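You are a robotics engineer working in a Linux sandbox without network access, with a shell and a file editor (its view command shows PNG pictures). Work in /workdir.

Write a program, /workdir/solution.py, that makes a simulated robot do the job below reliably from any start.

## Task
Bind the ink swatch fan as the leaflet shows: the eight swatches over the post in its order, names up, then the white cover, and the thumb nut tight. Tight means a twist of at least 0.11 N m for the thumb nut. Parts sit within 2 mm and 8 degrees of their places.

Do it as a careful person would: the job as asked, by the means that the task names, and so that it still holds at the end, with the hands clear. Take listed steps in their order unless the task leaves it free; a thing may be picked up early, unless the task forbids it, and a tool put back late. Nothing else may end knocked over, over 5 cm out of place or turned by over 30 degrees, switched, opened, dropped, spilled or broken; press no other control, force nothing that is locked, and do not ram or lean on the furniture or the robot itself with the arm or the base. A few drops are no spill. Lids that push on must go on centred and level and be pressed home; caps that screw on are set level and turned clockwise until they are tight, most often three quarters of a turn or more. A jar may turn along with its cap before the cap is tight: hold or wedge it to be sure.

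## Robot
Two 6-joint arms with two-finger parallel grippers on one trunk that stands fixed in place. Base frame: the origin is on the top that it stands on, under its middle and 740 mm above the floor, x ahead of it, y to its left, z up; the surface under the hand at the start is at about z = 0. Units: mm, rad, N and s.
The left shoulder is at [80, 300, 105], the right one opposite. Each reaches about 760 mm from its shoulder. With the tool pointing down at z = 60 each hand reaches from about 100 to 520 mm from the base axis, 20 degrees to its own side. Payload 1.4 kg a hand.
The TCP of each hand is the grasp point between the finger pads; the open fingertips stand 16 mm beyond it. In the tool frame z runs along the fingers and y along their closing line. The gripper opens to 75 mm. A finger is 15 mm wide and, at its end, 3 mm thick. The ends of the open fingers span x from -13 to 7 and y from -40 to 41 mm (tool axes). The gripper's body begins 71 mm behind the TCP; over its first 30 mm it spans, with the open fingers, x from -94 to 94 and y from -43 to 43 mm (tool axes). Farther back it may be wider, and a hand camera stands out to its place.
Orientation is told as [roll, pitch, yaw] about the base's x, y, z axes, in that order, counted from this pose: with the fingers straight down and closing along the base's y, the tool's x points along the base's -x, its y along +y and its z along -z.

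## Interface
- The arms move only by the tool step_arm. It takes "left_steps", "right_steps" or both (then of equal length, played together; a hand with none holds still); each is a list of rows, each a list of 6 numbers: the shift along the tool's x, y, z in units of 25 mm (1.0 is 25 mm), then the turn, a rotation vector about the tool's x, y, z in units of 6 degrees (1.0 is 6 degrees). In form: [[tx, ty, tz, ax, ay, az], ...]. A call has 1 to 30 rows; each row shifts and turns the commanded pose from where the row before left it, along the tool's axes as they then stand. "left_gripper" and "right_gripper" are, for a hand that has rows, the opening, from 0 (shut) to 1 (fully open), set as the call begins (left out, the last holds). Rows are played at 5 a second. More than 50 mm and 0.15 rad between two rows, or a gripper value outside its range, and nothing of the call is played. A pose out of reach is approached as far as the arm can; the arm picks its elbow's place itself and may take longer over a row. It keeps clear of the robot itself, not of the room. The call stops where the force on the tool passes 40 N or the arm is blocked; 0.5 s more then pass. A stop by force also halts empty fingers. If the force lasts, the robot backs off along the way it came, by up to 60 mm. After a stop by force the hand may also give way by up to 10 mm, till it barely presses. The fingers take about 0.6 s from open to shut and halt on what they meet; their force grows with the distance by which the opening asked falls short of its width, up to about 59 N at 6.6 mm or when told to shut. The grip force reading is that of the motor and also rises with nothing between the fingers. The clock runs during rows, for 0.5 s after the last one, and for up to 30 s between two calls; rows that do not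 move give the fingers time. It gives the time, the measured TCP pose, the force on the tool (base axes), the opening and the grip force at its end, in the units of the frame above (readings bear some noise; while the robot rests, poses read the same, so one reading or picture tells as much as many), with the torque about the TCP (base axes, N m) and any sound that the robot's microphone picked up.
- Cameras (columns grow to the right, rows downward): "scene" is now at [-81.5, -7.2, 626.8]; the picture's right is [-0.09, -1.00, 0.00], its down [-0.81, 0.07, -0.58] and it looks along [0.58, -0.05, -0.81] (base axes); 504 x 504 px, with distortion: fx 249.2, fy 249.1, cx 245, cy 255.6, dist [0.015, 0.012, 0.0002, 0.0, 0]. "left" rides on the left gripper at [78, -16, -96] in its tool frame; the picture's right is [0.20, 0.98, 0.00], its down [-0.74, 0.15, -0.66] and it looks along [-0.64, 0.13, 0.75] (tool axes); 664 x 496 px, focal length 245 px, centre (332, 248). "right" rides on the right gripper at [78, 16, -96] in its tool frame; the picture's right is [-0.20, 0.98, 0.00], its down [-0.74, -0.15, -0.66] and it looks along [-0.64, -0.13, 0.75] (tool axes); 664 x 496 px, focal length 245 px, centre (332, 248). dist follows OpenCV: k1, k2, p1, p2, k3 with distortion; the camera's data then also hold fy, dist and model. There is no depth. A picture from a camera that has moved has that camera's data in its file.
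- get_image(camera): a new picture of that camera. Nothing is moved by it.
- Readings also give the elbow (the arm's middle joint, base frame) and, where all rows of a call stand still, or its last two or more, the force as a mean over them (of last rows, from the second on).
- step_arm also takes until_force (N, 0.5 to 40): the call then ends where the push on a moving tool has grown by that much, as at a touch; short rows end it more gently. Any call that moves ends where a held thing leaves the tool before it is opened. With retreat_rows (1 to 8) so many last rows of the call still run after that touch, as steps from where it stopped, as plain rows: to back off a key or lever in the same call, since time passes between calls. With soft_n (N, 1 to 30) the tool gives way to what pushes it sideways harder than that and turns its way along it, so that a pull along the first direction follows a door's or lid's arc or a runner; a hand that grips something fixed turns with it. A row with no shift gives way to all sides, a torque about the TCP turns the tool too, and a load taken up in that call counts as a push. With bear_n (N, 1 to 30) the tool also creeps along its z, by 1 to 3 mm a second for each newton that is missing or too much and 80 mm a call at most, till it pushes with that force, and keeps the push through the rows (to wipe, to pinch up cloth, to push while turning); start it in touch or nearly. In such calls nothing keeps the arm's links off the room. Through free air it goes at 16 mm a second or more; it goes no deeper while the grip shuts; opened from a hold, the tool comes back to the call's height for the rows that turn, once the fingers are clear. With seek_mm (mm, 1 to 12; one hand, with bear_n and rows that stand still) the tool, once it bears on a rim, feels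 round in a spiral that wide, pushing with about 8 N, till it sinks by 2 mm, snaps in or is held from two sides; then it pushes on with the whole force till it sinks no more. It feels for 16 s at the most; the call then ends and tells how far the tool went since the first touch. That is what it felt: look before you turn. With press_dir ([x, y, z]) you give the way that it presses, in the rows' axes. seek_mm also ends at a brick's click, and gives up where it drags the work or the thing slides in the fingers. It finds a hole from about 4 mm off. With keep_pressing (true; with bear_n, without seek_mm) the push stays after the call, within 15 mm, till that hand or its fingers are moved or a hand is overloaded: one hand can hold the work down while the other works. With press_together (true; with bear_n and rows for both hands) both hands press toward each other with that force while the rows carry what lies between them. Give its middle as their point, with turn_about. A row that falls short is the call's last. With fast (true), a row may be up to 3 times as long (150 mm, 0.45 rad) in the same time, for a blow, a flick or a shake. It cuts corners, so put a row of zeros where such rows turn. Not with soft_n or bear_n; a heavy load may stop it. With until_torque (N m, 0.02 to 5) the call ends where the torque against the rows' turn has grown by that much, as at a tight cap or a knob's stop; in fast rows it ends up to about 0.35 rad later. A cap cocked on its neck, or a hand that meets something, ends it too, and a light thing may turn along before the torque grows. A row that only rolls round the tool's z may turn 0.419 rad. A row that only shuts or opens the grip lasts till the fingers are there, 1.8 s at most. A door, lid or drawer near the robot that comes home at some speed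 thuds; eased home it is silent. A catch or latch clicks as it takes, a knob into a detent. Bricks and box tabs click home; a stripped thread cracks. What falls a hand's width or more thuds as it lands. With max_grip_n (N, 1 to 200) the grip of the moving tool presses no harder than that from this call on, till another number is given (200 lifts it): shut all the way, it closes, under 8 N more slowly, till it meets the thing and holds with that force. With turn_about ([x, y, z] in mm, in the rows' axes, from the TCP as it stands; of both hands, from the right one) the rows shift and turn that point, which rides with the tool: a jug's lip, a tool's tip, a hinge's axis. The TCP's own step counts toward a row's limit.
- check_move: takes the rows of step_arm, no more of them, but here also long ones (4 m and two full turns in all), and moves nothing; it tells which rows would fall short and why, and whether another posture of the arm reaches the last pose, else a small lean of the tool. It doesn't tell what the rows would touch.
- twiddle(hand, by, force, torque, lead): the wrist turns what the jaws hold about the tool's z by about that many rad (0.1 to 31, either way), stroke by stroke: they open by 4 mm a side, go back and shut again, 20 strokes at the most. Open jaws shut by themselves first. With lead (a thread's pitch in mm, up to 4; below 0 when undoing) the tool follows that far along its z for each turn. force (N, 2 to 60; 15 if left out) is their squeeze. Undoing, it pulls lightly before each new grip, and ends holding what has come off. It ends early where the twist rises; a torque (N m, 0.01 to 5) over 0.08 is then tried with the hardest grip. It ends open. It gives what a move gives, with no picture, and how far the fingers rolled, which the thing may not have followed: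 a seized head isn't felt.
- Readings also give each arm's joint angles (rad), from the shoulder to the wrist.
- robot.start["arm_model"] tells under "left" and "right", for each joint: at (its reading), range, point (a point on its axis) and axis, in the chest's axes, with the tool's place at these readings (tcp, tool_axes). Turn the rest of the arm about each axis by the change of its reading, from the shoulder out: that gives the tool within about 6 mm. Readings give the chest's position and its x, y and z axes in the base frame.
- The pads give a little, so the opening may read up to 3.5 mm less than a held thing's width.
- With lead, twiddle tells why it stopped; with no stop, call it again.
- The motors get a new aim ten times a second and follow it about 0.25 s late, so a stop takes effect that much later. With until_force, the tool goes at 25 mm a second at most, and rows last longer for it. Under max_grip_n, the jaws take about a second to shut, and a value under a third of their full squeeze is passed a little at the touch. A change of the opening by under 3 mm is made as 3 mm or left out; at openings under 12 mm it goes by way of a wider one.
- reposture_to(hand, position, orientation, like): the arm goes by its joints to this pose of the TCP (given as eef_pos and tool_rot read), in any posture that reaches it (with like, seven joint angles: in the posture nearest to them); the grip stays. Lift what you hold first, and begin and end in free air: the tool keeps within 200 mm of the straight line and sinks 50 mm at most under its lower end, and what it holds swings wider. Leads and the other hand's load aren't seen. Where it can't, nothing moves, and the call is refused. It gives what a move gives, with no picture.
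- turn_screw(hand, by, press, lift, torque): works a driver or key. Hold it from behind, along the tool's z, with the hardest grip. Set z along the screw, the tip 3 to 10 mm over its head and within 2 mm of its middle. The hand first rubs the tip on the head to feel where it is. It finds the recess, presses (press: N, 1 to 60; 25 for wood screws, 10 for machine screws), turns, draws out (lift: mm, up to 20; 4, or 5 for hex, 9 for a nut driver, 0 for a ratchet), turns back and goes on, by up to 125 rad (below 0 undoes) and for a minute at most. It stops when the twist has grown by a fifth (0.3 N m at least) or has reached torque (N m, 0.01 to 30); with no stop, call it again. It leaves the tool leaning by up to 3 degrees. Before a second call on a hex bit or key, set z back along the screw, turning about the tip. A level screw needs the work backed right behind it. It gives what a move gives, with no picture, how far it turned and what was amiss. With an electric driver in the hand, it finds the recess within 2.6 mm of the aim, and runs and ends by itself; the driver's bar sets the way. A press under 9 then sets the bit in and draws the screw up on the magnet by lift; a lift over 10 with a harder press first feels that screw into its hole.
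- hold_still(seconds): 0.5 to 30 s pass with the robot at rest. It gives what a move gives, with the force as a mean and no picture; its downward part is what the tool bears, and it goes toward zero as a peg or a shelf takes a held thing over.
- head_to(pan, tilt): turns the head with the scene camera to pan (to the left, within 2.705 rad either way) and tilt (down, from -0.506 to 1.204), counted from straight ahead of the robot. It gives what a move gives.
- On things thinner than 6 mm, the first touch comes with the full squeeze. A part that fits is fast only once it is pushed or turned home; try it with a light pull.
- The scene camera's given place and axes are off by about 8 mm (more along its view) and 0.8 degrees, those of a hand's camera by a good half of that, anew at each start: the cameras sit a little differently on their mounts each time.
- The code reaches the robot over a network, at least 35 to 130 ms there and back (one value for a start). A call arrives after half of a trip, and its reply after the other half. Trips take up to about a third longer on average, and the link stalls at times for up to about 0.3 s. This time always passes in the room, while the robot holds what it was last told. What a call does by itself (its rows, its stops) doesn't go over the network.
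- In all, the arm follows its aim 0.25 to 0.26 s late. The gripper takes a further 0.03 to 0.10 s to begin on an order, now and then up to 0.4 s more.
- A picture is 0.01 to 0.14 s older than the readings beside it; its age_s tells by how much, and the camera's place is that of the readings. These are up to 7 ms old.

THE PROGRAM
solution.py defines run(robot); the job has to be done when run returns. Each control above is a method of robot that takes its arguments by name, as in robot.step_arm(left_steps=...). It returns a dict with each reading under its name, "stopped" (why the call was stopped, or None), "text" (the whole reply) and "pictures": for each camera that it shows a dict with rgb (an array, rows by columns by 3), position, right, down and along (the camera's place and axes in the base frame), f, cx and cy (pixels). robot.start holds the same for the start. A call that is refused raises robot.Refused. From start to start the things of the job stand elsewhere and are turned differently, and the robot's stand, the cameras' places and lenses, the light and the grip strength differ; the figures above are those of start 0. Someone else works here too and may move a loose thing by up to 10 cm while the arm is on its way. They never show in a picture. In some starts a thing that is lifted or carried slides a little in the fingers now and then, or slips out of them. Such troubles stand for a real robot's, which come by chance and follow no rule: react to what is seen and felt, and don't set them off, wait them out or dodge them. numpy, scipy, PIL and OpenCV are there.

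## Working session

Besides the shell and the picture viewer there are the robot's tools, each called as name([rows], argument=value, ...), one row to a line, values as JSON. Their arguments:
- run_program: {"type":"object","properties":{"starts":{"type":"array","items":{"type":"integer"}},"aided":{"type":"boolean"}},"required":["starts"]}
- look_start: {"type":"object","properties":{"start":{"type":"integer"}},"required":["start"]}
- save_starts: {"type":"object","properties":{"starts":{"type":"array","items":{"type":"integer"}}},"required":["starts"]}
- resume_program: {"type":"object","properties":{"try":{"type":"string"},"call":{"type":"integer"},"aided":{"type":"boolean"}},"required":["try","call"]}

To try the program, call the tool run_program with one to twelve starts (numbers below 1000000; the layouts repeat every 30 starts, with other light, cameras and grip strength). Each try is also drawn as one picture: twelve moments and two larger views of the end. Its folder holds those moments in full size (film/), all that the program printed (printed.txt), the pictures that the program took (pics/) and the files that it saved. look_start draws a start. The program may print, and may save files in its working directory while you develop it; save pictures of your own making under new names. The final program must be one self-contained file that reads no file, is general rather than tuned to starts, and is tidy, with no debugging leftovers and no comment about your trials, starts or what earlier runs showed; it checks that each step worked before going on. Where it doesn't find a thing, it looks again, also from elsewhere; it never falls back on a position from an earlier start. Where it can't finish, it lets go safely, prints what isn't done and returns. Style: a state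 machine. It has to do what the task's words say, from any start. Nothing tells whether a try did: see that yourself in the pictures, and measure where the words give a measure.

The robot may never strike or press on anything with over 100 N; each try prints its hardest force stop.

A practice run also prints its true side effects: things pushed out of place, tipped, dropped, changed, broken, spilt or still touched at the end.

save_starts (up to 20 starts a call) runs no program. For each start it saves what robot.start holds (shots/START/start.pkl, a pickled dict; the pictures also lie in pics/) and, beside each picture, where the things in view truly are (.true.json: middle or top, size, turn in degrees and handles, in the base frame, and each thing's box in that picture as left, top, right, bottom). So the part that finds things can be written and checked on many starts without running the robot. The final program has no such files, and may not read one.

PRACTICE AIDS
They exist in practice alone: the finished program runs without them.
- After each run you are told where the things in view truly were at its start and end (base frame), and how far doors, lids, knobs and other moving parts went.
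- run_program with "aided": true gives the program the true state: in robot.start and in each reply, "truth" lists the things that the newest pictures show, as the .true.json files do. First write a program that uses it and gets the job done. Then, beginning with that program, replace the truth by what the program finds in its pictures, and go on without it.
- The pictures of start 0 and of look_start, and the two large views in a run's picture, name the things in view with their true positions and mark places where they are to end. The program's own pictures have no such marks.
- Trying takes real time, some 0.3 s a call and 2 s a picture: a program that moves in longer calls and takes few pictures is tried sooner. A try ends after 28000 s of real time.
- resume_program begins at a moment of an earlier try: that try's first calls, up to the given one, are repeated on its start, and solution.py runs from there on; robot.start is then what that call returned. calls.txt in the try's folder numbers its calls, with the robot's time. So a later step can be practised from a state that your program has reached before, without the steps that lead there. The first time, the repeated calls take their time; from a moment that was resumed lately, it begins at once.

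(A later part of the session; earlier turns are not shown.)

```bash
cd /workdir && ls && ls dev src && cat dev/shim.py && cat dev/load.py && wc -l src/*.py
```

```text
__pycache__
dev
pics
runs
shots
solution.py
src
start0
view
dev:
build.sh
cams.pkl
col.pkl
dump.py
ed.py
exp2.py
exp_head.py
fix.pkl
fix2.pkl
kin.py
load.py
m1.py
m2.py
m3.py
m4.py
m5.py
m6.py
m7.py
mont.py
o1.txt
o2.txt
p.sh
q.sh
reach.py
shim.py
src_017
stats_017_start1,017_start.pkl
stats_017_start8,017_start.pkl
t_bias.py
t_col.py
t_geo.py
t_hole.py
t_lag.py
t_nut.py
t_obs.py
t_plan.py
t_replay.py
t_scene.py
t_show.py
t_slip.py
t_survey.py
t_tips.py
t_tips2.py
t_tips3.py
tile.py
truefit.py
vis.py
x1.py
x_head.py
x_self.py
z.py

src:
a_geometry.py
b_vision.py
c_arm.py
d_table.py
e_plan.py
f_job.py


# ---- development only
import pickle, time, os, traceback
np.set_printoptions(suppress=True, linewidth=220, precision=2)
def tw(t): return np.r_[t[:3], np.degrees(t[3:])].round(1)
class Rec:
    def __init__(s, robot): s.r=robot; s.start=robot.start; s.Refused=robot.Refused; s.calls=[]; s.n=0; s.t=0
    def __getattr__(s, name):
        def f(**kw):
            r=getattr(s.r,name)(**kw); s.n+=1; s.t=r.get('time_s',s.t)
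            s.calls.append((name,kw,{**r,'pictures':{c:{k:v for k,v in p.items() if k!='rgb'} for c,p in r.get('pictures',{}).items()}}))
            if r.get('stopped'): log('STOPPED',name,r['stopped'])
            if name not in('step_arm','get_image') or any(k in kw for k in('bear_n','until_force','until_torque')): log('TEXT',name,[l for l in r['text'].split('\n') if not l.startswith(('left_','right_','chest','head','time'))])
            for k in r:
                if 'sound' in k and r[k]: log('SOUND',r[k])
            return r
        return f
REC=None; FIX=[]
_print=print
def print(*a): _print(*a); log('PRINT',*a)
LOG=[]
def log(*a): LOG.append(' '.join(str(x) for x in (f'[{REC.n} {REC.t:.0f}s]',*a))); open('log.txt','a').write(LOG[-1]+'\n')
_observe=Table.observe
def observe(self,arm,*a,**k):
    v=_observe(self,arm,*a,**k); d=v.debug
    FIX.append((arm.side,d['joints'],d['twist'],d['remaining'],d['total'],REC.n))
    log('   see',arm.side[0],tw(d['innovation']),f"n{d['tries']}",d['total'],' '.join(f'{n[:3]}{c}/{s}' for n,(c,s) in d['matches'].items()),getattr(v,'load_match',''),d['holes'] or '')
    im=v.rgb*(0.6+0.4*v.clear[...,None]); im=cv2.resize(im[:340],None,fx=2,fy=2,interpolation=cv2.INTER_CUBIC).clip(0,255).astype(np.uint8).copy()
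    for t in d['things']+([arm.held.at(v.carrier@arm.held.frame)] if arm.held else []):
        for p in v.project(carry(t.frame,t.shape.points)):
            if np.abs(p).max()<2000: cv2.circle(im,tuple(((p+.5)*2-.5).round().astype(int)),1,(0,255,255),-1)
    os.makedirs('o',exist_ok=True); cv2.imwrite(f'o/{REC.n:03d}.jpg',im[...,::-1],[cv2.IMWRITE_JPEG_QUALITY,88])
    return v
Table.observe=observe
class _P(pickle.Pickler):
    def persistent_id(s,o):
        if o is REC: return 'REC'
        if isinstance(o,(type,np.ndarray)):
            for k,v in globals().items():
                if v is o and (isinstance(o,np.ndarray) or o.__module__==Job.__module__): return k
        for k,v in SHAPES.items():
            if v is o: return 'S:'+k
class _U(pickle.Unpickler):
    def persistent_load(s,k): return SHAPES[k[2:]] if k.startswith('S:') else globals()[k]
def save_job(job,state):
    os.makedirs('s',exist_ok=True)
    for a in job.arms: a.reply={k:v for k,v in a.reply.items() if k!='pictures'}
    with open(f's/{REC.n:03d}_{state}.pkl','wb') as f: _P(f).dump(job)
def load_job(path):
    import glob
    path=glob.glob('/workdir/runs/'+path)[0]; REC.n=int(os.path.basename(path)[:3])
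    return _U(open(path,'rb')).load()
def drive(job,state,stop=None):
    while state:
        if stop and stop(job,state): return state
        save_job(job,state.__name__); log('STATE',state.__name__,job.name if job.table else '')
        state=job.step(state)
    save_job(job,"end")
def _run(robot):
    job=Job(robot); drive(job,job.survey)
def run(robot):
    global REC
    REC=Rec(robot); t0=time.time()
    try: (experiment if 'experiment' in globals() else _run)(REC)
    except Exception: print(traceback.format_exc())
    _print('real',round(time.time()-t0),'cpu',round(time.process_time()))
    pickle.dump((robot.start,REC.calls,FIX),open('log.pkl','wb'))
import pickle,json,sys,time,glob
exec(''.join(open(f).read() for f in sorted(glob.glob('/workdir/src/*.py'))))
def log(*a): pass
np.set_printoptions(suppress=True,linewidth=220,precision=2)
def short(n): return n.replace(' swatch','').replace('fan front ','').replace('thumb ','').replace('fan back cover','back')
def truth(s): return {short(t['name']):t for t in json.load(open(f'/workdir/shots/{s}/pics/000_scene.true.json'))['things']}
def start(s): return pickle.load(open(f'/workdir/shots/{s}/start.pkl','rb'))
def tw(t): return np.r_[t[:3],np.degrees(t[3:])]
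def overlay(view,things,sc=2,rows=340):
    im=view.rgb*(0.6+0.4*view.clear[...,None]); im=cv2.resize(im[:rows],None,fx=sc,fy=sc,interpolation=cv2.INTER_CUBIC).clip(0,255).astype(np.uint8).copy()
    for t in things:
        for p in view.project(carry(t.frame,t.shape.points)):
            if np.abs(p).max()<2000: cv2.circle(im,tuple(((p+.5)*sc-.5).round().astype(int)),1,(0,255,255),-1)
    return im[...,::-1]
def line(v):
    d=v.debug; return f"innov {tw(d['innovation']).round(1)} n{d['tries']} {d['total']} "+' '.join(f'{n[:3]}{c}/{s}' for n,(c,s) in d['matches'].items())+' '+' '.join(f"H{n[:3]}{np.array(h,float).round(2)}" for n,h in d['holes'].items())
import os
class _U(pickle.Unpickler):
    def persistent_load(s,k): return None if k=='REC' else SHAPES[k[2:]] if k.startswith('S:') else globals()[k]
def rundir(r): return sorted(glob.glob(f'/workdir/runs/{r}*'))[0]
def states(r,pat='*'): return sorted(glob.glob(rundir(r)+f'/s/*_{pat}.pkl'))
def load_state(p): return _U(open(p,'rb')).load()
_cache={}
def run_pictures(r):
    if r not in _cache:
        s,calls,fix=pickle.load(open(rundir(r)+'/log.pkl','rb'))
        calls=[('pad',{},{})]*int(open(rundir(r)+'/log.txt').readline()[1:].split()[0])+calls
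        files=[f for f in sorted(glob.glob(rundir(r)+'/pics/*.png'),key=lambda f:int(os.path.basename(f).split('_')[0])) if not os.path.basename(f).startswith('000')]
        idx=[i+1 for i,c in enumerate(calls) if c[0]=='get_image']
        files=files[len(files)-len(idx):]
        _cache[r]=calls,dict(zip(idx,files))
    return _cache[r]
class Replay:
    def __init__(s,r,n): s.r,s.n=r,n
    def get_image(s,camera):
        calls,files=run_pictures(s.r); p=dict(calls[s.n-1][2]['pictures'][camera]); p['rgb']=cv2.imread(files[s.n])[...,::-1].copy()
        return {'pictures':{camera:p}}
  261 src/a_geometry.py
  377 src/b_vision.py
  278 src/c_arm.py
  316 src/d_table.py
  173 src/e_plan.py
  372 src/f_job.py
 1777 total
```

```bash
cd /workdir && cat src/a_geometry.py src/c_arm.py
```

```text
"""Bind the ink swatch fan: eight swatches over the post, the white cover, the thumb nut.

The scene camera maps the board. The hand cameras fit the outlines of the known parts, which
gives the places of the parts and teaches each arm how far its motor readings are off. The left
hand threads every part; a part that it cannot take the right way round is first laid out anew.
Units are mm, rad and N.
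"""
import collections
import copy
import itertools

import cv2
import numpy as np
from scipy.spatial.transform import Rotation

# The leaflet's order, from the back cover up.
ORDER = ("red", "orange", "yellow", "green", "blue", "purple", "brown", "grey", "cover")

# A plate's frame has its origin in the middle of its top face and its x towards the hole.
PLATE_LENGTH, PLATE_WIDTH, CORNER_RADIUS = 120.0, 38.0, 6.0
HOLE_AT, HOLE_RADIUS = 45.0, 3.4
BOARD_LENGTH, BOARD_WIDTH, BOARD_TOP = 620.0, 280.0, 10.0
REST_TOP = 19.2          # of the bars on which the swatches wait
BLOCK_TOP = 19.2         # of the jig's corner blocks
BACK_TOP = 19.5          # of the back cover in its jig
POST_TOP, PIN_TOP = 48.0, 45.0
PIN_AT = (-35.0, 22.5)
NUT_RADIUS, NUT_HEIGHT, NUT_HEAD, NUT_BORE = 11.4, 13.0, 10.0, 3.0
LEAFLET_GAP, LEAFLET_LEAN, LEAFLET_HEIGHT = 12.0, np.radians(26), 270.0

# Colours against the board's: log brightness, log red/green, log green/blue.
COLOURS = {
    "red": (-0.94, 1.31, -0.46), "orange": (-0.56, 0.52, 0.76), "yellow": (-0.6, 0.13, 1.58),
    "green": (-0.72, -0.89, 0.20), "blue": (-0.84, -0.48, -0.66), "purple": (-0.5, 0.46, -0.8),
    "brown": (-0.89, 0.31, 0.18), "grey": (-0.04, -0.06, -0.10), "cover": (0.22, -0.05, -0.09),
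    "back": (-1.28, -0.03, -0.12), "nut": (-0.7, 0.18, 0.61), "blocks": (-0.12, 0.10, 0.22),
    "board": (0.0, 0.0, 0.0),
}
PALE = ("grey", "cover")

# The gripper in the tool frame.
FULL_OPENING = 75.0
TIP = np.array([0.0, 0.0, 16.0])        # between the fingers' ends
FINGER_RIM = np.array([(6.4, 43.4, 0), (6.9, 40.1, 16), (7, 37.5, 16), (-4.2, 37.5, 16),
                       (-13.5, 37.5, 6)])   # an open finger's outline, as its camera sees it
LEFT_CAMERA_AT = np.array([78.4, -16.3, -96.6])     # the right one is its mirror image
LEFT_CAMERA_AXES = np.array([(0.2029, 0.9792, 0), (-0.7383, 0.1531, -0.6569), (-0.6432, 0.1332, 0.754)]).T
TOOL_DOWN = np.diag([-1.0, 1.0, -1.0])
UP = np.array([0.0, 0.0, 1.0])


# ---------------------------------------------------------------- poses

def turn(rotvec):
    return Rotation.from_rotvec(rotvec).as_matrix()


def pose(position=(0, 0, 0), rotation=None):
    result = np.eye(4)
    result[:3, 3] = position
    if rotation is not None:
        result[:3, :3] = rotation
    return result


def flat_pose(x, y, z, yaw):
    return pose((x, y, z), turn(yaw * UP))


def inverse(frame):
    return pose(-frame[:3, :3].T @ frame[:3, 3], frame[:3, :3].T)


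def carry(frame, points):
    """Points given in a frame, in that frame's parent."""
    return np.asarray(points, float) @ frame[:3, :3].T + frame[:3, 3]


def nudge(frame, twist):
    """The frame shifted by twist[:3] and turned about its origin by twist[3:]."""
    return pose(frame[:3, 3] + twist[:3], turn(twist[3:]) @ frame[:3, :3])


def shifted(frame, shift):
    return pose(frame[:3, 3] + shift, frame[:3, :3])


def twist_between(start, end):
    spin = Rotation.from_matrix(end[:3, :3] @ start[:3, :3].T).as_rotvec()
    return np.r_[end[:3, 3] - start[:3, 3], spin]


def yaw_of(frame):
    return np.arctan2(frame[1, 0], frame[0, 0])


def tilt_of(frame):
    return np.arccos(np.clip(frame[2, 2], -1, 1))


def wrap(angle):
    return (angle + np.pi) % (2 * np.pi) - np.pi


def square_up(matrix):
    u, _, vt = np.linalg.svd(matrix)
    return u @ vt


def spread(x, y, z, roll, pitch, yaw):
    """Covariance of a twist from standard deviations in mm and degrees."""
    return np.diag(np.r_[x, y, z, np.radians([roll, pitch, yaw])] ** 2)


def in_axes(frame, doubt):
    """A covariance given in a frame's axes, in the axes of that frame's parent."""
    spin = np.kron(np.eye(2), frame[:3, :3])
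    return spin @ doubt @ spin.T


def grid(xs, ys, z):
    x, y = np.meshgrid(xs, ys, indexing="ij")
    return np.stack([x, y, np.full(x.shape, float(z))], -1)


# ---------------------------------------------------------------- shapes

def line_edge(start, end, normal, step):
    count = int(np.hypot(*np.subtract(end, start)) / step) + 1
    return np.linspace(start, end, count), np.tile(normal, (count, 1))


def box_edges(length, width, corner, step):
    a, b = length / 2, width / 2
    return [edge for s in (1, -1) for edge in (
        line_edge((corner - a, s * b), (a - corner, s * b), (0, s), step),
        line_edge((s * a, corner - b), (s * a, b - corner), (s, 0), step * 0.7))]


def round_edge(centre_x, radius, outward, count):
    angles = np.arange(count) * 2 * np.pi / count
    normals = np.c_[np.cos(angles), np.sin(angles)]
    return normals * radius + (centre_x, 0), normals * outward


class Shape:
    """The edges of a thing's top face, with the side that drops below them."""

    def __init__(self, edges, side, size=None, bore=None):
        rim_count = sum(len(points) for points, _ in edges)
        edges = edges + ([bore] if bore else [])
        self.points, self.normals = (
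            np.pad(np.vstack([edge[i] for edge in edges]).astype(float), ((0, 0), (0, 1)))
            for i in (0, 1))
        self.rim = np.arange(len(self.points)) < rim_count
        self.ends = self.rim & (np.abs(self.normals[:, 0]) > 0.7)
        self.side = side
        self.size = size


def thickness(name):
    return 3.0 if name in ("cover", "back") else 2.0


def grip_width(name):
    return 2 * NUT_RADIUS if name == "nut" else PLATE_WIDTH


def plate_shape(name):
    bore = None if name == "back" else round_edge(HOLE_AT, HOLE_RADIUS, -1, 14)
    return Shape(box_edges(PLATE_LENGTH, PLATE_WIDTH, CORNER_RADIUS + 0.5, 3.0), thickness(name),
                 (PLATE_LENGTH, PLATE_WIDTH, thickness(name)), bore)


def block_edges():
    """Outer edges of the jig's four L-shaped corner blocks."""
    return [edge for a in (1, -1) for b in (1, -1) for edge in (
        line_edge((a * 65.3, b * 6.5), (a * 65.3, b * 23), (a, 0), 1.2),
        line_edge((a * 47.5, b * 24.3), (a * 64, b * 24.3), (0, b), 1.2),
        line_edge((a * 61.5, b * 5.0), (a * 64.2, b * 5.0), (0, -b), 1.2))]


SHAPES = {name: plate_shape(name) for name in ORDER + ("back",)}
SHAPES["blocks"] = Shape(block_edges(), 0.0)
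SHAPES["board"] = Shape(box_edges(BOARD_LENGTH, BOARD_WIDTH, 3.0, 7.0), BOARD_TOP)
SHAPES["nut"] = Shape([round_edge(0, NUT_RADIUS, 1, 48)], NUT_HEAD,
                      (2 * NUT_RADIUS, 2 * NUT_RADIUS, NUT_HEIGHT), round_edge(0, NUT_BORE, -1, 14))


class Thing:
    """A shape at a pose, with the covariance of that pose."""

    def __init__(self, name, frame, doubt, hole_clue=0.0):
        self.name, self.frame, self.doubt = name, frame, doubt
        self.hole_clue = hole_clue      # how clearly the hole has been seen at the +x end
        self.shape = SHAPES[name]

    @property
    def position(self):
        return self.frame[:3, 3]

    @property
    def hole_known(self):
        return self.name == "nut" or self.hole_clue > 0.3

    @property
    def known(self):
        """Whether a hand camera has seen it where it lies, and which end has the hole."""
        return self.hole_known and self.doubt is not ROUGHLY

    @property
    def leans(self):
        return self.doubt is LEANING

    def at(self, frame, doubt=None):
        """A copy at another pose."""
        return Thing(self.name, frame, self.doubt if doubt is None else doubt, self.hole_clue)

    def resembles(self, other):
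        """Whether it lies about as the other does."""
        return self.leans == other.leans and np.abs(self.corners() - other.corners()).max() < 10

    def corners(self):
        length, width, height = self.shape.size
        return carry(self.frame, [(x * length / 2, y * width / 2, z)
                                  for x in (-1, 1) for y in (-1, 1) for z in (0, -height)])

    def covers(self, points, margin):
        """Which points lie over or under the thing, or within the margin of it."""
        local = carry(inverse(self.frame), points)
        half = np.array(self.shape.size[:2]) / 2 + margin
        return (np.abs(local[..., :2]) < half).all(-1)

    def hides(self, eye, points, margin):
        """Which points the thing hides from the eye."""
        length, width, height = self.shape.size
        low = np.array([-length / 2 - margin, -width / 2 - margin, -height])
        high = np.array([length / 2 + margin, width / 2 + margin, 0.0])
        local = inverse(self.frame)
        origin = carry(local, eye)
        rays = carry(local, points) - origin + 1e-9
        a, b = (low - origin) / rays, (high - origin) / rays
        enter, leave = np.minimum(a, b).max(-1), np.maximum(a, b).min(-1)
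        return (enter < leave) & (enter < 1 - 1e-3) & (leave > 0)


def lying(shift, yaw):
    """Doubt about a thing that lies flat at a known height."""
    return spread(shift, shift, 0.05, 0.03, 0.03, yaw)


def floating(shift, angle):
    return spread(shift, shift, shift, angle, angle, angle)


FIXED = lying(0.02, 0.01)
CLOSELY = spread(0.8, 0.8, 0.2, 0.1, 0.1, 0.6)      # a part seen to lie level
ABOUT = spread(2, 2, 1, 0.5, 0.5, 1.5)
ROUGHLY = spread(6, 6, 6, 2, 2, 4)                  # a part that no hand camera has seen where it lies
LEANING = floating(2, 20)       # an upright stand-in for a leaning nut, with its x along the lean
HALF_TURN = flat_pose(0, 0, 0, np.pi)

# ---------------------------------------------------------------- the arms

JOINTS = [0, 1, 3, 4, 5, 6]     # the places of the six real joints in the robot's lists
JOINT_FRICTION = np.array([6, 12, 12, 9, 7, 10]) * 1e-3   # how far a joint trails its command
MAX_LAG = 0.025                                           # how far it sags besides
NEAR_FOOT = np.array([(0, 0, 0), LEFT_CAMERA_AT * (1, 0, 1)])   # the TCP and the camera ...
FOOT_ROOM = np.array([145, 88])                                 # ... keep this far from the arm's foot


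class Interrupted(Exception):
    """A step didn't go as meant."""


class Kinematics:
    """One arm's joint geometry, as the motors read it."""

    def __init__(self, model, chest):
        self.rest = np.array(model["at"])[JOINTS]
        self.limits = np.array(model["range"])[JOINTS]
        self.points = np.array(model["point"])[JOINTS] + chest
        self.axes = np.array(model["axis"])[JOINTS]
        self.axes /= np.linalg.norm(self.axes, axis=1, keepdims=True)
        self.tool = pose(np.array(model["tcp"]) + chest, square_up(np.array(model["tool_axes"]).T))
        roll_point, roll_axis = self.points[5], self.axes[5]
        wrist = roll_point + roll_axis * ((self.points[4] - roll_point) @ roll_axis)
        self.wrist = carry(inverse(self.tool), wrist)
        outward = np.cross(self.axes[1], UP)
        plane = [(p - self.points[0]) @ outward + 1j * p[2] for p in (*self.points[1:4], wrist)]
        self.shoulder, self.links = plane[0], np.diff(plane)
        tool_z = self.tool[:3, 2]
        self.signs = np.sign([self.axes[0] @ UP, -1, -1, -1,
                              np.cross(self.axes[4], tool_z) @ self.axes[1], roll_axis @ tool_z])
        self.rest_angles = self.angles(self.tool)[0]

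    def forward(self, joints):
        """The tool's pose, and each joint's axis and a point on it."""
        frame, points, axes = np.eye(4), [], []
        for point, axis, angle in zip(self.points, self.axes, joints - self.rest):
            points.append(carry(frame, point))
            axes.append(frame[:3, :3] @ axis)
            spin = turn(axis * angle)
            frame = frame @ pose(point - spin @ point, spin)
        return frame @ self.tool, np.array(points), np.array(axes)

    def angles(self, tool):
        """Geometric angles of the six joints for a pose, and the elbow's bend."""
        wrist = carry(tool, self.wrist)
        radial = wrist[:2] - self.points[0, :2]
        heading = np.arctan2(radial[1], radial[0])
        x_axis, _, z_axis = tool[:3, :3].T @ turn(heading * UP)
        hand = np.angle(z_axis[0] + 1j * z_axis[2])
        upper, fore, last = np.abs(self.links)
        span = np.hypot(*radial) + 1j * wrist[2] - last * np.exp(1j * hand) - self.shoulder
        bend = np.arccos(np.clip((abs(span) ** 2 - upper ** 2 - fore ** 2) / (2 * upper * fore), -1, 1))
        lift = np.angle(span) + np.arctan2(fore * np.sin(bend), upper + fore * np.cos(bend))
        swing_axis = np.array([np.sin(hand), 0, -np.cos(hand)])
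        roll = np.arctan2(np.cross(swing_axis, x_axis) @ z_axis, swing_axis @ x_axis)
        return np.array([heading, lift, -bend, hand - lift + bend, np.arcsin(z_axis[1]), roll]), bend

    def solve(self, tool):
        """Joint angles for a pose, and their margin to a limit, the stretched arm or its own foot."""
        angles, bend = self.angles(tool)
        joints = self.rest + self.signs * wrap(angles - self.rest_angles)
        radii = np.linalg.norm((carry(tool, NEAR_FOOT) - self.points[0])[:, :2], axis=1)
        margins = np.r_[joints - self.limits[:, 0], self.limits[:, 1] - joints, (bend - 0.3) / 2,
                        (radii - FOOT_ROOM) / 150]
        return joints, margins.min()


class ReadingError:
    """Kalman filter for the twist from the tool's read pose to its true pose.

    The twist is a sum of effects that follow the posture, plus a rest that fades as the arm
    moves on, plus the joints' play.
    """

    REST = spread(2.5, 2.5, 2.0, 0.5, 0.5, 0.5)
    PLAY = spread(0.7, 0.7, 0.4, 0.08, 0.08, 0.12)

    def __init__(self, kinematics, joints):
        self.kinematics, self.joints = kinematics, joints
        count = self.effects(joints).shape[1]
        self.state = np.zeros(count)
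        self.covariance = np.eye(count)
        self.covariance[-6:, -6:] = self.REST

    def effects(self, joints):
        tool, points, axes = self.kinematics.forward(joints)
        tcp, outward = tool[:3, 3], np.cross(axes[1], UP)
        stretch = ((tcp - points[0]) @ outward - 330) / 120
        usual = np.array([-44 * outward - 239 * UP, -44 * outward - 199 * UP, -44 * outward])
        arms = np.array([*(tcp - points[3:] - usual), *np.zeros((8, 3)), *(tcp - points)])
        turns = np.radians([3.5 * axes[3], 2 * axes[4], 2.5 * axes[5], axes[1], axes[4], UP,
                            0.7 * outward, 0.7 * stretch * axes[1], *(0.5 * tool[:3, :3].T),
                            *(0.8 * axes)])
        shifts = np.array([*(7 * np.eye(3)), *(2 * tool[:3, :3].T), 4 * outward, 4 * axes[1],
                           3 * stretch * outward, 2 * stretch * UP])
        return np.block([[np.cross(turns, arms), turns], [shifts, 0 * shifts], [np.eye(6)]]).T

    def memory(self, joints):
        fade = np.ones(len(self.state))
        fade[-6:] = np.exp(-np.linalg.norm((joints - self.joints) * [2, 1, 1, 1, 1, 0.6]) / 1.2)
        return fade

    def twist(self, joints):
        return self.effects(joints) @ (self.state * self.memory(joints))

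    def advance(self, joints):
        """Go on to a new posture; gives the doubt about the twist there."""
        fade = self.memory(joints)
        self.joints, self.state = joints, self.state * fade
        self.covariance *= np.outer(fade, fade)
        self.covariance[-6:, -6:] += (1 - fade[-1] ** 2) * self.REST + 0.5 * self.PLAY
        effects = self.effects(joints)
        return effects @ self.covariance @ effects.T + 0.2 * self.PLAY

    def learn(self, twist, doubt, surprise, remaining):
        """Take in a measured twist; an unforeseen part of it goes to the rest that fades."""
        self.covariance[-6:, -6:] += surprise
        gain = self.covariance @ self.effects(self.joints).T @ np.linalg.inv(doubt + surprise)
        self.state += gain @ (twist - self.twist(self.joints))
        self.covariance -= gain @ (doubt + surprise - remaining) @ gain.T


class Arm:
    """One arm with its camera. Poses given to it and by it are true poses of the tool."""

    def __init__(self, robot, side):
        self.robot, self.side = robot, side
        self.take(robot.start)
        self.kinematics = Kinematics(robot.start["arm_model"][side],
                                     np.array(robot.start["chest position"]))
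        self.command = self.read_pose
        self.lag = np.zeros(6)      # of the joints behind their command, friction aside
        self.error = ReadingError(self.kinematics, self.joints)
        self.outside = 1 if side == "left" else -1
        mirror = np.array([1, self.outside, 1])
        self.nominal_mount = pose(LEFT_CAMERA_AT * mirror, square_up(
            LEFT_CAMERA_AXES * mirror[:, None] * (self.outside, 1, 1)))
        self.mount_twists = [measure_mount(robot.start["pictures"][side], self.nominal_mount)]
        self.held = None            # a Thing in the tool frame

    def reading(self, name):
        return self.reply[f"{self.side}_{name}"]

    def take(self, reply):
        self.reply = reply
        spin = Rotation.from_euler("xyz", self.reading("tool_rot")).as_matrix()
        self.read_pose = pose(self.reading("eef_pos"), spin @ TOOL_DOWN)

    @property
    def joints(self):
        return self.kinematics.solve(self.read_pose)[0]

    @property
    def tool(self):
        return nudge(self.read_pose, self.error.twist(self.joints))

    @property
    def opening(self):
        return self.reading("width")

    @property
    def loads(self):
        """What the hand holds, in the base frame: one thing or none."""
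        return [self.held.at(self.tool @ self.held.frame)] if self.held else []

    @property
    def mount(self):
        return nudge(pose(TIP), np.median(self.mount_twists, 0)) @ pose(-TIP) @ self.nominal_mount

    @property
    def camera(self):
        return self.tool @ self.mount

    def holds(self):
        """Whether the fingers press on something as wide as the part that they have taken."""
        return (self.held is not None and abs(self.opening - grip_width(self.held.name)) < 3
                and self.reading("grasp_force") > 5)

    def solve(self, tool):
        """Joint angles that bring the tool to a pose, and their margin."""
        joints, margin = self.kinematics.solve(tool)
        for _ in range(2):
            joints, margin = self.kinematics.solve(nudge(tool, -self.error.twist(joints)))
        return joints, margin

    def pointing(self, position, pitch=0.0, roll=0.0):
        """The tool's pose at a position, pointing down and outwards from this arm's base."""
        heading = np.arctan2(*(position[:2] - self.kinematics.points[0, :2])[::-1])
        return pose(position, turn(heading * UP) @ turn((0, pitch, 0)) @ turn(roll * UP) @ TOOL_DOWN)

    def posture(self, joints):
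        return self.kinematics.forward(joints)[0]

    def play(self, frames, opening=None, **options):
        """Command the read poses, one for each row."""
        rows = []
        for frame in frames:
            step = inverse(self.command) @ frame
            spin = Rotation.from_matrix(step[:3, :3]).as_rotvec(degrees=True)
            rows.append(np.r_[step[:3, 3] / 25, spin / 6].tolist())
            self.command = frame
        if opening is not None:
            options[f"{self.side}_gripper"] = opening / FULL_OPENING
        for first in range(0, len(rows), 30):
            self.take(self.robot.step_arm(**{f"{self.side}_steps": rows[first:first + 30]}, **options))
            if self.reply["stopped"]:
                self.command = self.read_pose
                raise Interrupted(self.reply["stopped"])

    def path(self, start, end, step, spin):
        """Poses on the straight line between two postures, turned as the joints would turn them."""
        first, last = self.posture(start), self.posture(end)
        count = 1 + int(max(np.linalg.norm(last[:3, 3] - first[:3, 3]) / step,
                            np.linalg.norm((end - start)[[0, 4, 5]]) / spin,
                            np.linalg.norm(twist_between(first, last)[3:]) / spin))
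        return [pose(first[:3, 3] + share * (last[:3, 3] - first[:3, 3]),
                     self.posture(start + share * (end - start))[:3, :3])
                for share in np.arange(1, count + 1) / count]

    def friction(self, tool):
        """How far the joints trail their command while the tool sinks."""
        low, high = (self.kinematics.solve(shifted(tool, dz * UP))[0] for dz in (-5, 5))
        return JOINT_FRICTION * np.r_[1, np.sign(low - high)[1:4], 1, 1]

    def route(self, targets, step, spin=0.1):
        joints, frames = self.kinematics.solve(self.command)[0], []
        for target in targets:
            frames += self.path(joints, target, step, spin)
            joints = target
        return frames

    def move(self, *tools, step=25.0, **options):
        """Go through the poses in straight lines."""
        self.play(self.route([self.solve(tool)[0] + self.lag for tool in tools], step), **options)

    def arrive(self, *tools, step=25.0, **options):
        """Go through the poses, and reach the last with every joint coming from the same side.

        So the joints' friction and play are the same each time, and their lag can be learned.
        """
        friction = self.friction(tools[-1])
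        targets = [self.solve(tool)[0] + self.lag for tool in tools]
        last_rows = [self.posture(targets[-1] + share * friction) for share in (-2.5, -0.5, 0.4, 0.8, 1, 1)]
        targets[-1] = targets[-1] - 2.5 * friction
        self.play(self.route(targets, step) + last_rows, **options)
        commanded = self.kinematics.solve(self.command)[0]
        change = np.clip(commanded - self.joints - friction - self.lag, -MAX_LAG, MAX_LAG)
        lag = self.lag + change * (0.9 if len(tools) > 1 else 0.45)
        self.lag = np.clip(lag, -MAX_LAG, MAX_LAG)
        # What the joints can't account for is a drift of the commanded pose as it is counted here.
        self.command = nudge(self.command, twist_between(self.posture(commanded),
                                                         self.posture(commanded + self.lag - lag)))

    def sink(self, tool, step=4.0, **options):
        """Go on downwards to a pose after arriving over it."""
        frames = self.route([self.solve(tool)[0] + self.lag + self.friction(tool)], step)
        self.play(frames + frames[-1:], **options)

    def follow(self, tools, **options):
        """Go along closely spaced poses, leading each joint by its friction."""
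        targets = np.array([self.solve(tool)[0] for tool in tools])
        lead = 0.7 * JOINT_FRICTION * np.tanh(np.gradient(targets, axis=0) / 0.002)
        self.play(self.route(targets + self.lag + lead, 25.0, 0.14), **options)

    def grip(self, opening, rows=3, **options):
        self.play([self.command] * rows, opening, **options)

    def view(self):
        """A new picture, from where the camera is thought to be."""
        picture = self.robot.get_image(camera=self.side)["pictures"][self.side]
        if len(self.mount_twists) < 3 and self.opening > FULL_OPENING - 0.5:
            self.mount_twists.append(measure_mount(picture, self.nominal_mount))
        view = View(picture, self.tool, self.mount)
        view.mask_gripper(self.opening)
        return view
```

```bash
cd /workdir && cat src/b_vision.py
```

```text
# ---------------------------------------------------------------- pictures

PALM_ROW = 330      # below this row a hand camera sees its own gripper


def colour_features(rgb, board):
    logs = np.log((rgb + 12.0) / (board + 12.0))
    return np.stack([logs.mean(-1), logs[..., 0] - logs[..., 1], logs[..., 1] - logs[..., 2]], -1)


def mismatch(features, name):
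    """How far colour features are from a part's, in light or in shade: a squared distance."""
    brightness, *hue = COLOURS[name]
    hue_spread = 0.2 if name == "back" else 0.05 + 0.2 * np.hypot(*hue)
    light_spread = 0.6 if name == "nut" else 0.35
    return (((features[..., 0] - brightness) / light_spread) ** 2
            + ((features[..., 1:] - hue) ** 2).sum(-1) / hue_spread ** 2)


def likeness(features, name):
    return np.exp(-0.5 * mismatch(features, name)).astype(np.float32)


def lit_colour(colours):
    brightness = colours.sum(1)
    return np.median(colours[brightness >= np.percentile(brightness, 30)], 0)


def camera_frame(picture):
    axes = np.c_[picture["right"], picture["down"], picture["along"]]
    return pose(picture["position"], square_up(axes))


class View:
    """A picture with its camera, which rides at `mount` on the pose `carrier`."""

    def __init__(self, picture, carrier=None, mount=None):
        self.rgb = picture["rgb"].astype(np.float32)
        self.focal = np.array([picture["f"], picture.get("fy", picture["f"])])
        self.centre = np.array([picture["cx"], picture["cy"]]) - 0.5
        self.distortion = picture.get("dist")
        self.carrier = camera_frame(picture) if carrier is None else carrier
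        self.mount = np.eye(4) if mount is None else mount
        self.clear = np.ones(self.rgb.shape[:2], np.float32)
        self.seen = set()       # what has been recognised in it
        self.board_colour = np.percentile(self.rgb[:len(self.rgb) // 2], 70, axis=(0, 1))

    @property
    def camera(self):
        return self.carrier @ self.mount

    @property
    def eye(self):
        return self.camera[:3, 3]

    def pixels(self, local):
        """Pixels of points in the camera's frame; those behind it land far outside."""
        depth = local[..., 2:]
        xy = np.where(depth > 5, local[..., :2] / np.maximum(depth, 5), 9.0)
        if self.distortion is not None:
            k1, k2, p1, p2, k3 = self.distortion
            x, y = xy[..., :1], xy[..., 1:]
            r2 = x * x + y * y
            xy = xy * (1 + k1 * r2 + k2 * r2 ** 2 + k3 * r2 ** 3) + np.concatenate(
                [2 * p1 * x * y + p2 * (r2 + 2 * x * x), p1 * (r2 + 2 * y * y) + 2 * p2 * x * y], -1)
        return xy * self.focal + self.centre

    def project(self, points):
        return self.pixels(carry(inverse(self.camera), points))

    def project_nudged(self, points, twists):
        """Pixels of the points for each of many twists of the carrier."""
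        pivot = self.carrier[:3, 3]
        return self.project((points - pivot - twists[:, None, :3]) @ turn(twists[:, 3:]) + pivot)

    def sample(self, pixels, image=None):
        image = self.rgb if image is None else image
        flat = np.clip(pixels, -1e4, 1e4).astype(np.float32).reshape(-1, pixels.shape[-2], 2)
        values = cv2.remap(image, flat[..., 0], flat[..., 1], cv2.INTER_LINEAR, borderValue=0)
        return values.reshape(pixels.shape[:-1] + image.shape[2:])

    def sees(self, points):
        return self.sample(self.project(points), self.clear) > 0.99

    def features(self, points):
        return colour_features(self.sample(self.project(points)), self.board_colour)

    def mask_gripper(self, opening):
        hulls = [[(x, s * (opening / 2 + y), z) for z, xs, ys in (
            (16, (-4, 7), (0, 3)), (-62, (-70, 12), (0, 23))) for x in xs for y in ys]
            for s in (1, -1)]
        for hull in hulls:
            pixels = self.pixels(carry(inverse(self.mount), hull))
            cv2.fillConvexPoly(self.clear, cv2.convexHull(pixels.round().astype(np.int32)), 0.0)
        self.clear[PALM_ROW:] = 0
        self.clear = cv2.erode(self.clear, np.ones((7, 7), np.uint8))

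    def with_fingers(self):
        """A copy in which only the gripper's body is masked."""
        other = copy.copy(self)
        other.clear = np.ones_like(self.clear)
        other.clear[PALM_ROW:] = 0
        return other

    def balance(self, board, things):
        """Take the board's colour from where it lies bare."""
        points = carry(board.frame, grid(np.arange(-296, 297, 8.0), np.arange(-128, 129, 8.0), 0))
        points = points.reshape(-1, 3)
        bare = self.sees(points)
        for thing in things:
            if thing.shape.size:
                bare &= ~thing.covers(points, 10) & ~thing.hides(self.eye, points, 6)
        if bare.sum() > 20:
            colours = self.sample(self.project(points[bare]))
            self.board_colour = lit_colour(colours)
            unclipped = colours[colours.max(1) < 250]
            if self.board_colour.max() >= 250 and len(unclipped) > 20:
                hue = lit_colour(unclipped)
                self.board_colour = hue * (self.board_colour / hue).max()


# ---------------------------------------------------------------- fitting outlines

def hidden(view, points, owner, occluders, margin):
    """Which points of a thing are hidden by other things."""
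    result = np.zeros(points.shape[:-1], bool)
    for other in occluders:
        if other.name != owner.name and other.shape.size:
            result |= other.hides(view.eye, points, margin)
    return result


def find_edges(view, thing, reach, occluders):
    """Look along the normals of a thing's outline for the edges in the picture.

    Returns the outline's indices, the pixels found, the normals in the picture, which of them
    were in view and which showed an edge.
    """
    shape, frame = thing.shape, thing.frame
    points, normals = carry(frame, shape.points), shape.normals @ frame[:3, :3].T
    index = np.flatnonzero(view.sees(points) & view.sees(points + 2 * normals)
                           & ~hidden(view, points, thing, occluders, 1.5)
                           & (shape.rim | thing.hole_known))
    if not len(index):
        return index, np.zeros((0, 2)), np.zeros((0, 2)), np.zeros(0, bool)
    points, normals = points[index], normals[index]
    top = view.project(points)
    along = view.project(points + 0.2 * np.cross(frame[:3, 2], normals)) - top
    along /= np.linalg.norm(along, axis=1, keepdims=True) + 1e-9
    across = along[:, ::-1] * (1, -1)
    across *= np.sign(((view.project(points + 0.2 * normals) - top) * across).sum(1))[:, None]
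    side = ((view.project(points - shape.side * frame[:3, 2]) - top) * across).sum(1)
    side = np.where(shape.rim[index], np.maximum(side, 0), 0)
    steps = np.arange(-reach - 1.5, reach + 1.6, 0.5)

    def profile(offset):
        line = top[:, None] + (steps + offset[:, None])[..., None] * across[:, None]
        return sum(view.sample(line + k * along[:, None]) for k in (-0.8, 0, 0.8)) / 3

    def slope(colours):
        return np.sqrt(np.linalg.norm(colours[:, 4:-1] - colours[:, 1:-4], axis=2))

    upper = profile(np.zeros(len(top)))
    strength = (slope(upper) + slope(profile(side))) / 2
    offsets = (steps[4:-1] + steps[1:-4]) / 2
    inside = likeness(colour_features(upper[:, :-5], view.board_colour), thing.name)
    inside = cv2.dilate(inside, np.array([[1, 1, 1, 0, 0]], np.uint8))
    score = strength * (0.4 + inside) * np.exp(-0.25 * (offsets / reach) ** 2)
    rows, best = np.arange(len(top)), np.clip(score.argmax(1), 1, len(offsets) - 2)
    for _ in range(2):
        climb = np.stack([strength[rows, best + k] for k in (-1, 0, 1)]).argmax(0) - 1
        best = np.clip(best + climb, 1, len(offsets) - 2)
    a, b, c = (strength[rows, best + k] for k in (-1, 0, 1))
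    offset = offsets[best] + 0.5 * np.clip(0.5 * (a - c) / np.minimum(a - 2 * b + c, -1e-6), -1, 1)
    found = (b > 2.6) & (b >= a) & (b >= c)
    return index, top + offset[:, None] * across, across, found


def edge_terms(view, thing, edges):
    """Residuals in pixels, the outline's points, and each residual's slope by its point."""
    index, pixels, across, found = edges
    points = carry(thing.frame, thing.shape.points[index[found]])
    local = carry(inverse(view.camera), points)
    normal = across[found]
    residuals = ((view.pixels(local) - pixels[found]) * normal).sum(1)
    slope = np.c_[normal, -(normal * local[:, :2]).sum(1) / local[:, 2]]
    return residuals, points, slope * (view.focal[0] / local[:, 2:]) @ view.camera[:3, :3].T


def fit_outlines(view, doubt, things, reach, occluders=(), expected=None):
    """Move the camera and the things, each within its doubt, till the outlines match.

    The camera's doubt is about the carrier pose `expected`, or else about its present one.
    Returns its remaining doubt and, by name, each thing's match: the numbers of its edge points
    that match and that are in view, of the whole outline and then of its ends.
    """
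    size = 6 * (len(things) + 1)
    prior = np.zeros((size, size))
    for k, covariance in enumerate([doubt] + [thing.doubt for thing in things]):
        prior[6 * k:6 * k + 6, 6 * k:6 * k + 6] = np.linalg.inv(covariance)
    origins = [view.carrier if expected is None else expected] + [thing.frame for thing in things]
    state = np.r_[twist_between(origins[0], view.carrier), np.zeros(size - 6)]
    for span in [r for r in (12, 8, 5, 3) if r <= reach] + [2, 1.5]:
        edges = [find_edges(view, thing, span, occluders) for thing in things]
        for scale in (span / 2, span / 3, span / 4):
            normal, gradient, matches = prior.copy(), prior @ state, {}
            for k, (thing, found) in enumerate(zip(things, edges), 1):
                residuals, points, slope = edge_terms(view, thing, found)
                jacobian = np.c_[-slope, -np.cross(points - view.carrier[:3, 3], slope),
                                 slope, np.cross(points - thing.position, slope)]
                weights = 2.0 / (1 + (residuals / scale) ** 2) ** 1.5
                columns = np.r_[0:6, 6 * k:6 * k + 6]
                normal[np.ix_(columns, columns)] += jacobian.T @ (jacobian * weights[:, None])
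                gradient[columns] += jacobian.T @ (weights * residuals)
                hits, ends = np.abs(residuals) < 0.7, thing.shape.ends[found[0]]
                matches[thing.name] = np.array([hits.sum(), len(ends), hits[ends[found[3]]].sum(), ends.sum()])
            state -= np.linalg.solve(normal, gradient)
            view.carrier = nudge(origins[0], state[:6])
            for k, thing in enumerate(things, 1):
                thing.frame = nudge(origins[k], state[6 * k:6 * k + 6])
    return np.linalg.inv(normal)[:6, :6], matches


def random_search(score, doubt, blurs):
    """The twist with the best score within a doubt, sought in ever sharper pictures."""
    random = np.random.default_rng(0)
    mean, covariance, stiffness = np.zeros(6), 1.5 * doubt, np.linalg.inv(doubt)
    for blur in blurs:
        twists = mean + random.standard_normal((700, 6)) @ np.linalg.cholesky(covariance).T
        scores = score(twists, blur) - 0.3 * ((twists @ stiffness) * twists).sum(1)
        elite = twists[np.argsort(-scores)[:35]]
        mean, covariance = elite.mean(0), 1.5 * np.cov(elite.T) + 0.0002 * doubt
    return mean


def match_colours(view, things, doubt, move_camera, occluders=()):
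    """Move the camera, or else the one thing, so that outlines enclose their colours."""
    features = colour_features(view.rgb, view.board_colour)
    probes = []
    for thing in things:
        rim = np.flatnonzero(thing.shape.rim)[::3]
        points, normals = thing.shape.points[rim], thing.shape.normals[rim]
        points = carry(thing.frame, np.r_[points - 3 * normals, points + 4 * normals])
        weights = np.repeat([1.0, -0.8], len(rim)) * ~hidden(view, points, thing, occluders, 2)
        probes.append((points, weights, likeness(features, thing.name) * view.clear))

    def pixels(points, twists):
        if move_camera:
            return view.project_nudged(points, twists)
        pivot = things[0].position
        return view.project((points - pivot) @ turn(-twists[:, 3:]) + pivot + twists[:, None, :3])

    def score(twists, blur):
        return sum(view.sample(pixels(points, twists), cv2.GaussianBlur(image, (0, 0), blur)) @ weights
                   for points, weights, image in probes)

    twist = random_search(score, doubt, (7, 5, 4, 3, 2, 1.5, 1))
    if move_camera:
        view.carrier = nudge(view.carrier, twist)
    else:
        things[0].frame = nudge(things[0].frame, twist)


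def measure_mount(picture, mount):
    """A hand camera's twist about the fingertips from its nominal mount, with the hand wide open."""
    view = View(picture, pose(TIP), pose(-TIP) @ mount)
    points, normals = [], []
    for side in (1, -1):
        rim = FINGER_RIM * (1, side, 1)
        for start, end in zip(rim, rim[1:]):
            count = int(np.linalg.norm(end - start) / 0.7)
            points.append(start + (np.arange(count)[:, None] + 0.5) / count * (end - start))
            normal = side * (view.project(end) - view.project(start))[::-1] * (-1, 1)
            normals.append(np.tile(normal / np.linalg.norm(normal), (count, 1)))
    points, normals = np.vstack(points), np.vstack(normals)
    brightness = view.rgb.max(2)
    finger_level = np.percentile(brightness[255:300, 190:470], 25)

    def score(twists, blur):
        pixels, step = view.project_nudged(points, twists), max(blur, 1.0)
        soft = cv2.GaussianBlur(view.rgb, (0, 0), blur)
        inner, outer = (view.sample(pixels + s * step * normals, soft) for s in (-1, 1))
        level = view.sample(pixels - (step + 1) * normals, brightness) / finger_level
        contrast = np.sqrt(np.linalg.norm(outer - inner, axis=2)) * (outer.max(2) > inner.max(2))
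        return (contrast / (1 + (level / 2.5) ** 4)).sum(1) / 3

    return random_search(score, floating(5, 0.4), (4, 3, 2.5, 2, 1.5, 1, 0.7, 0.5, 0.5))


def visible(view, points, thing, occluders):
    return view.sees(points) & ~hidden(view, points, thing, occluders, 1)


def colour_share(view, thing, occluders=()):
    """The share of a thing's top face whose colour fits the thing better than it fits others."""
    rim = thing.shape.rim
    points = carry(thing.frame, thing.shape.points[rim] - 4 * thing.shape.normals[rim])
    features = view.features(points)[visible(view, points, thing, occluders)]
    if len(features) < 12:
        return 0.0
    alike = PALE + ("board",) if thing.name in PALE else (thing.name,)
    rivals = [mismatch(features, name) for name in ORDER + ("board",) if name not in alike]
    return (np.min([mismatch(features, name) for name in alike], 0) < np.min(rivals, 0)).mean()


def brass_patch(view, middle):
    """The middle of a nut-sized yellow patch near a point, as far from the eye as that; or None."""
    sight = (middle - view.eye) / np.linalg.norm(middle - view.eye)
    across = np.cross(sight, UP) / np.linalg.norm(sight[:2])
    square = grid(*[np.arange(-18.0, 19)] * 2, 0)[..., :2]
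    disc = square[np.linalg.norm(square, axis=2) < 18] @ np.array([across, np.cross(sight, across)])
    for _ in range(5):
        points = middle + disc
        yellowness = view.features(points)[:, 2] * view.sees(points)
        ground, peak = np.percentile(yellowness, (50, 90))
        patch = points[yellowness >= (ground + peak) / 2]
        middle = patch.mean(0)
    log('brass', round(peak - ground, 2), len(patch), middle)
    return middle if peak - ground > 0.25 and 180 < len(patch) < 480 else None


def shows_print(view, plate, occluders=()):
    """Whether a plate shows lettering along its middle; None if the picture doesn't tell."""
    points = carry(plate.frame, grid(np.arange(-24, 25, 1.0), np.arange(-4, 5, 1.0), 0))
    seen = visible(view, points.reshape(-1, 3), plate, occluders).reshape(points.shape[:2])
    seen = seen[4:] & seen[:-4]
    if seen.mean() < 0.5:
        return None
    brightness = view.features(points)[..., 0]
    contrast = np.percentile(np.abs(brightness[4:] + brightness[:-4] - 2 * brightness[2:-2])[seen], 80)
    return None if 0.15 < contrast < 0.25 else bool(contrast > 0.2)


def hole_evidence(view, plate, occluders):
    """Above 0 if the plate's +x end shows a clean hole or its other end shows none."""
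    rings = np.pad([round_edge(0, radius, 1, 24)[0] for radius in (1.7, 5.5, 8)], ((0, 0), (0, 0), (0, 1)))
    shifts = np.arange(-12, 13, 1.5)

    def evidence(x):
        points = carry(plate.frame, rings.reshape(-1, 3) + np.outer(x + shifts, (1, 0, 0))[:, None])
        seen = visible(view, points, plate, occluders).all(1)
        features = view.features(points)
        contrast = np.linalg.norm(features - np.median(features[:, 24:], 1, keepdims=True), axis=2)
        clean = np.percentile(contrast[:, :24], 25, 1) - 1.5 * np.percentile(contrast[:, 24:], 90, 1)
        best = clean[seen].max(initial=0)
        return best if best > 0.15 else -0.2 * seen.all()

    return evidence(HOLE_AT) - evidence(-HOLE_AT)


# ---------------------------------------------------------------- searching a plane

CELL = 2.0


def search_plane(view, name, points, taken=()):
    """The best place for a part on a level grid of points: (score from 0 to 1, pose)."""
    image = likeness(view.features(points), name) * view.sees(points)
    for thing in taken:
        image *= ~thing.covers(points, 2)
    span = np.arange(-72, 73, CELL)
    u, v = np.meshgrid(span, span, indexing="ij")
    best = (-1.0, None)
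    for yaw in [0.0] if name == "nut" else np.radians(np.arange(0, 180, 5)):
        if name == "nut":
            outside = np.hypot(u, v) - NUT_RADIUS
        else:
            along, across = u * np.cos(yaw) + v * np.sin(yaw), v * np.cos(yaw) - u * np.sin(yaw)
            outside = np.maximum(np.abs(along) - PLATE_LENGTH / 2, np.abs(across) - PLATE_WIDTH / 2)
        inner, ring = (outside < -1) & (outside > -10), (outside > 3) & (outside < 10)
        kernel = (inner / inner.sum() - ring / ring.sum()).astype(np.float32)
        scores = cv2.filter2D(image, -1, kernel, borderType=cv2.BORDER_REPLICATE)
        i, j = np.unravel_index(scores.argmax(), scores.shape)
        if scores[i, j] > best[0]:
            best = float(scores[i, j]), flat_pose(*points[i, j], yaw)
    return best
```

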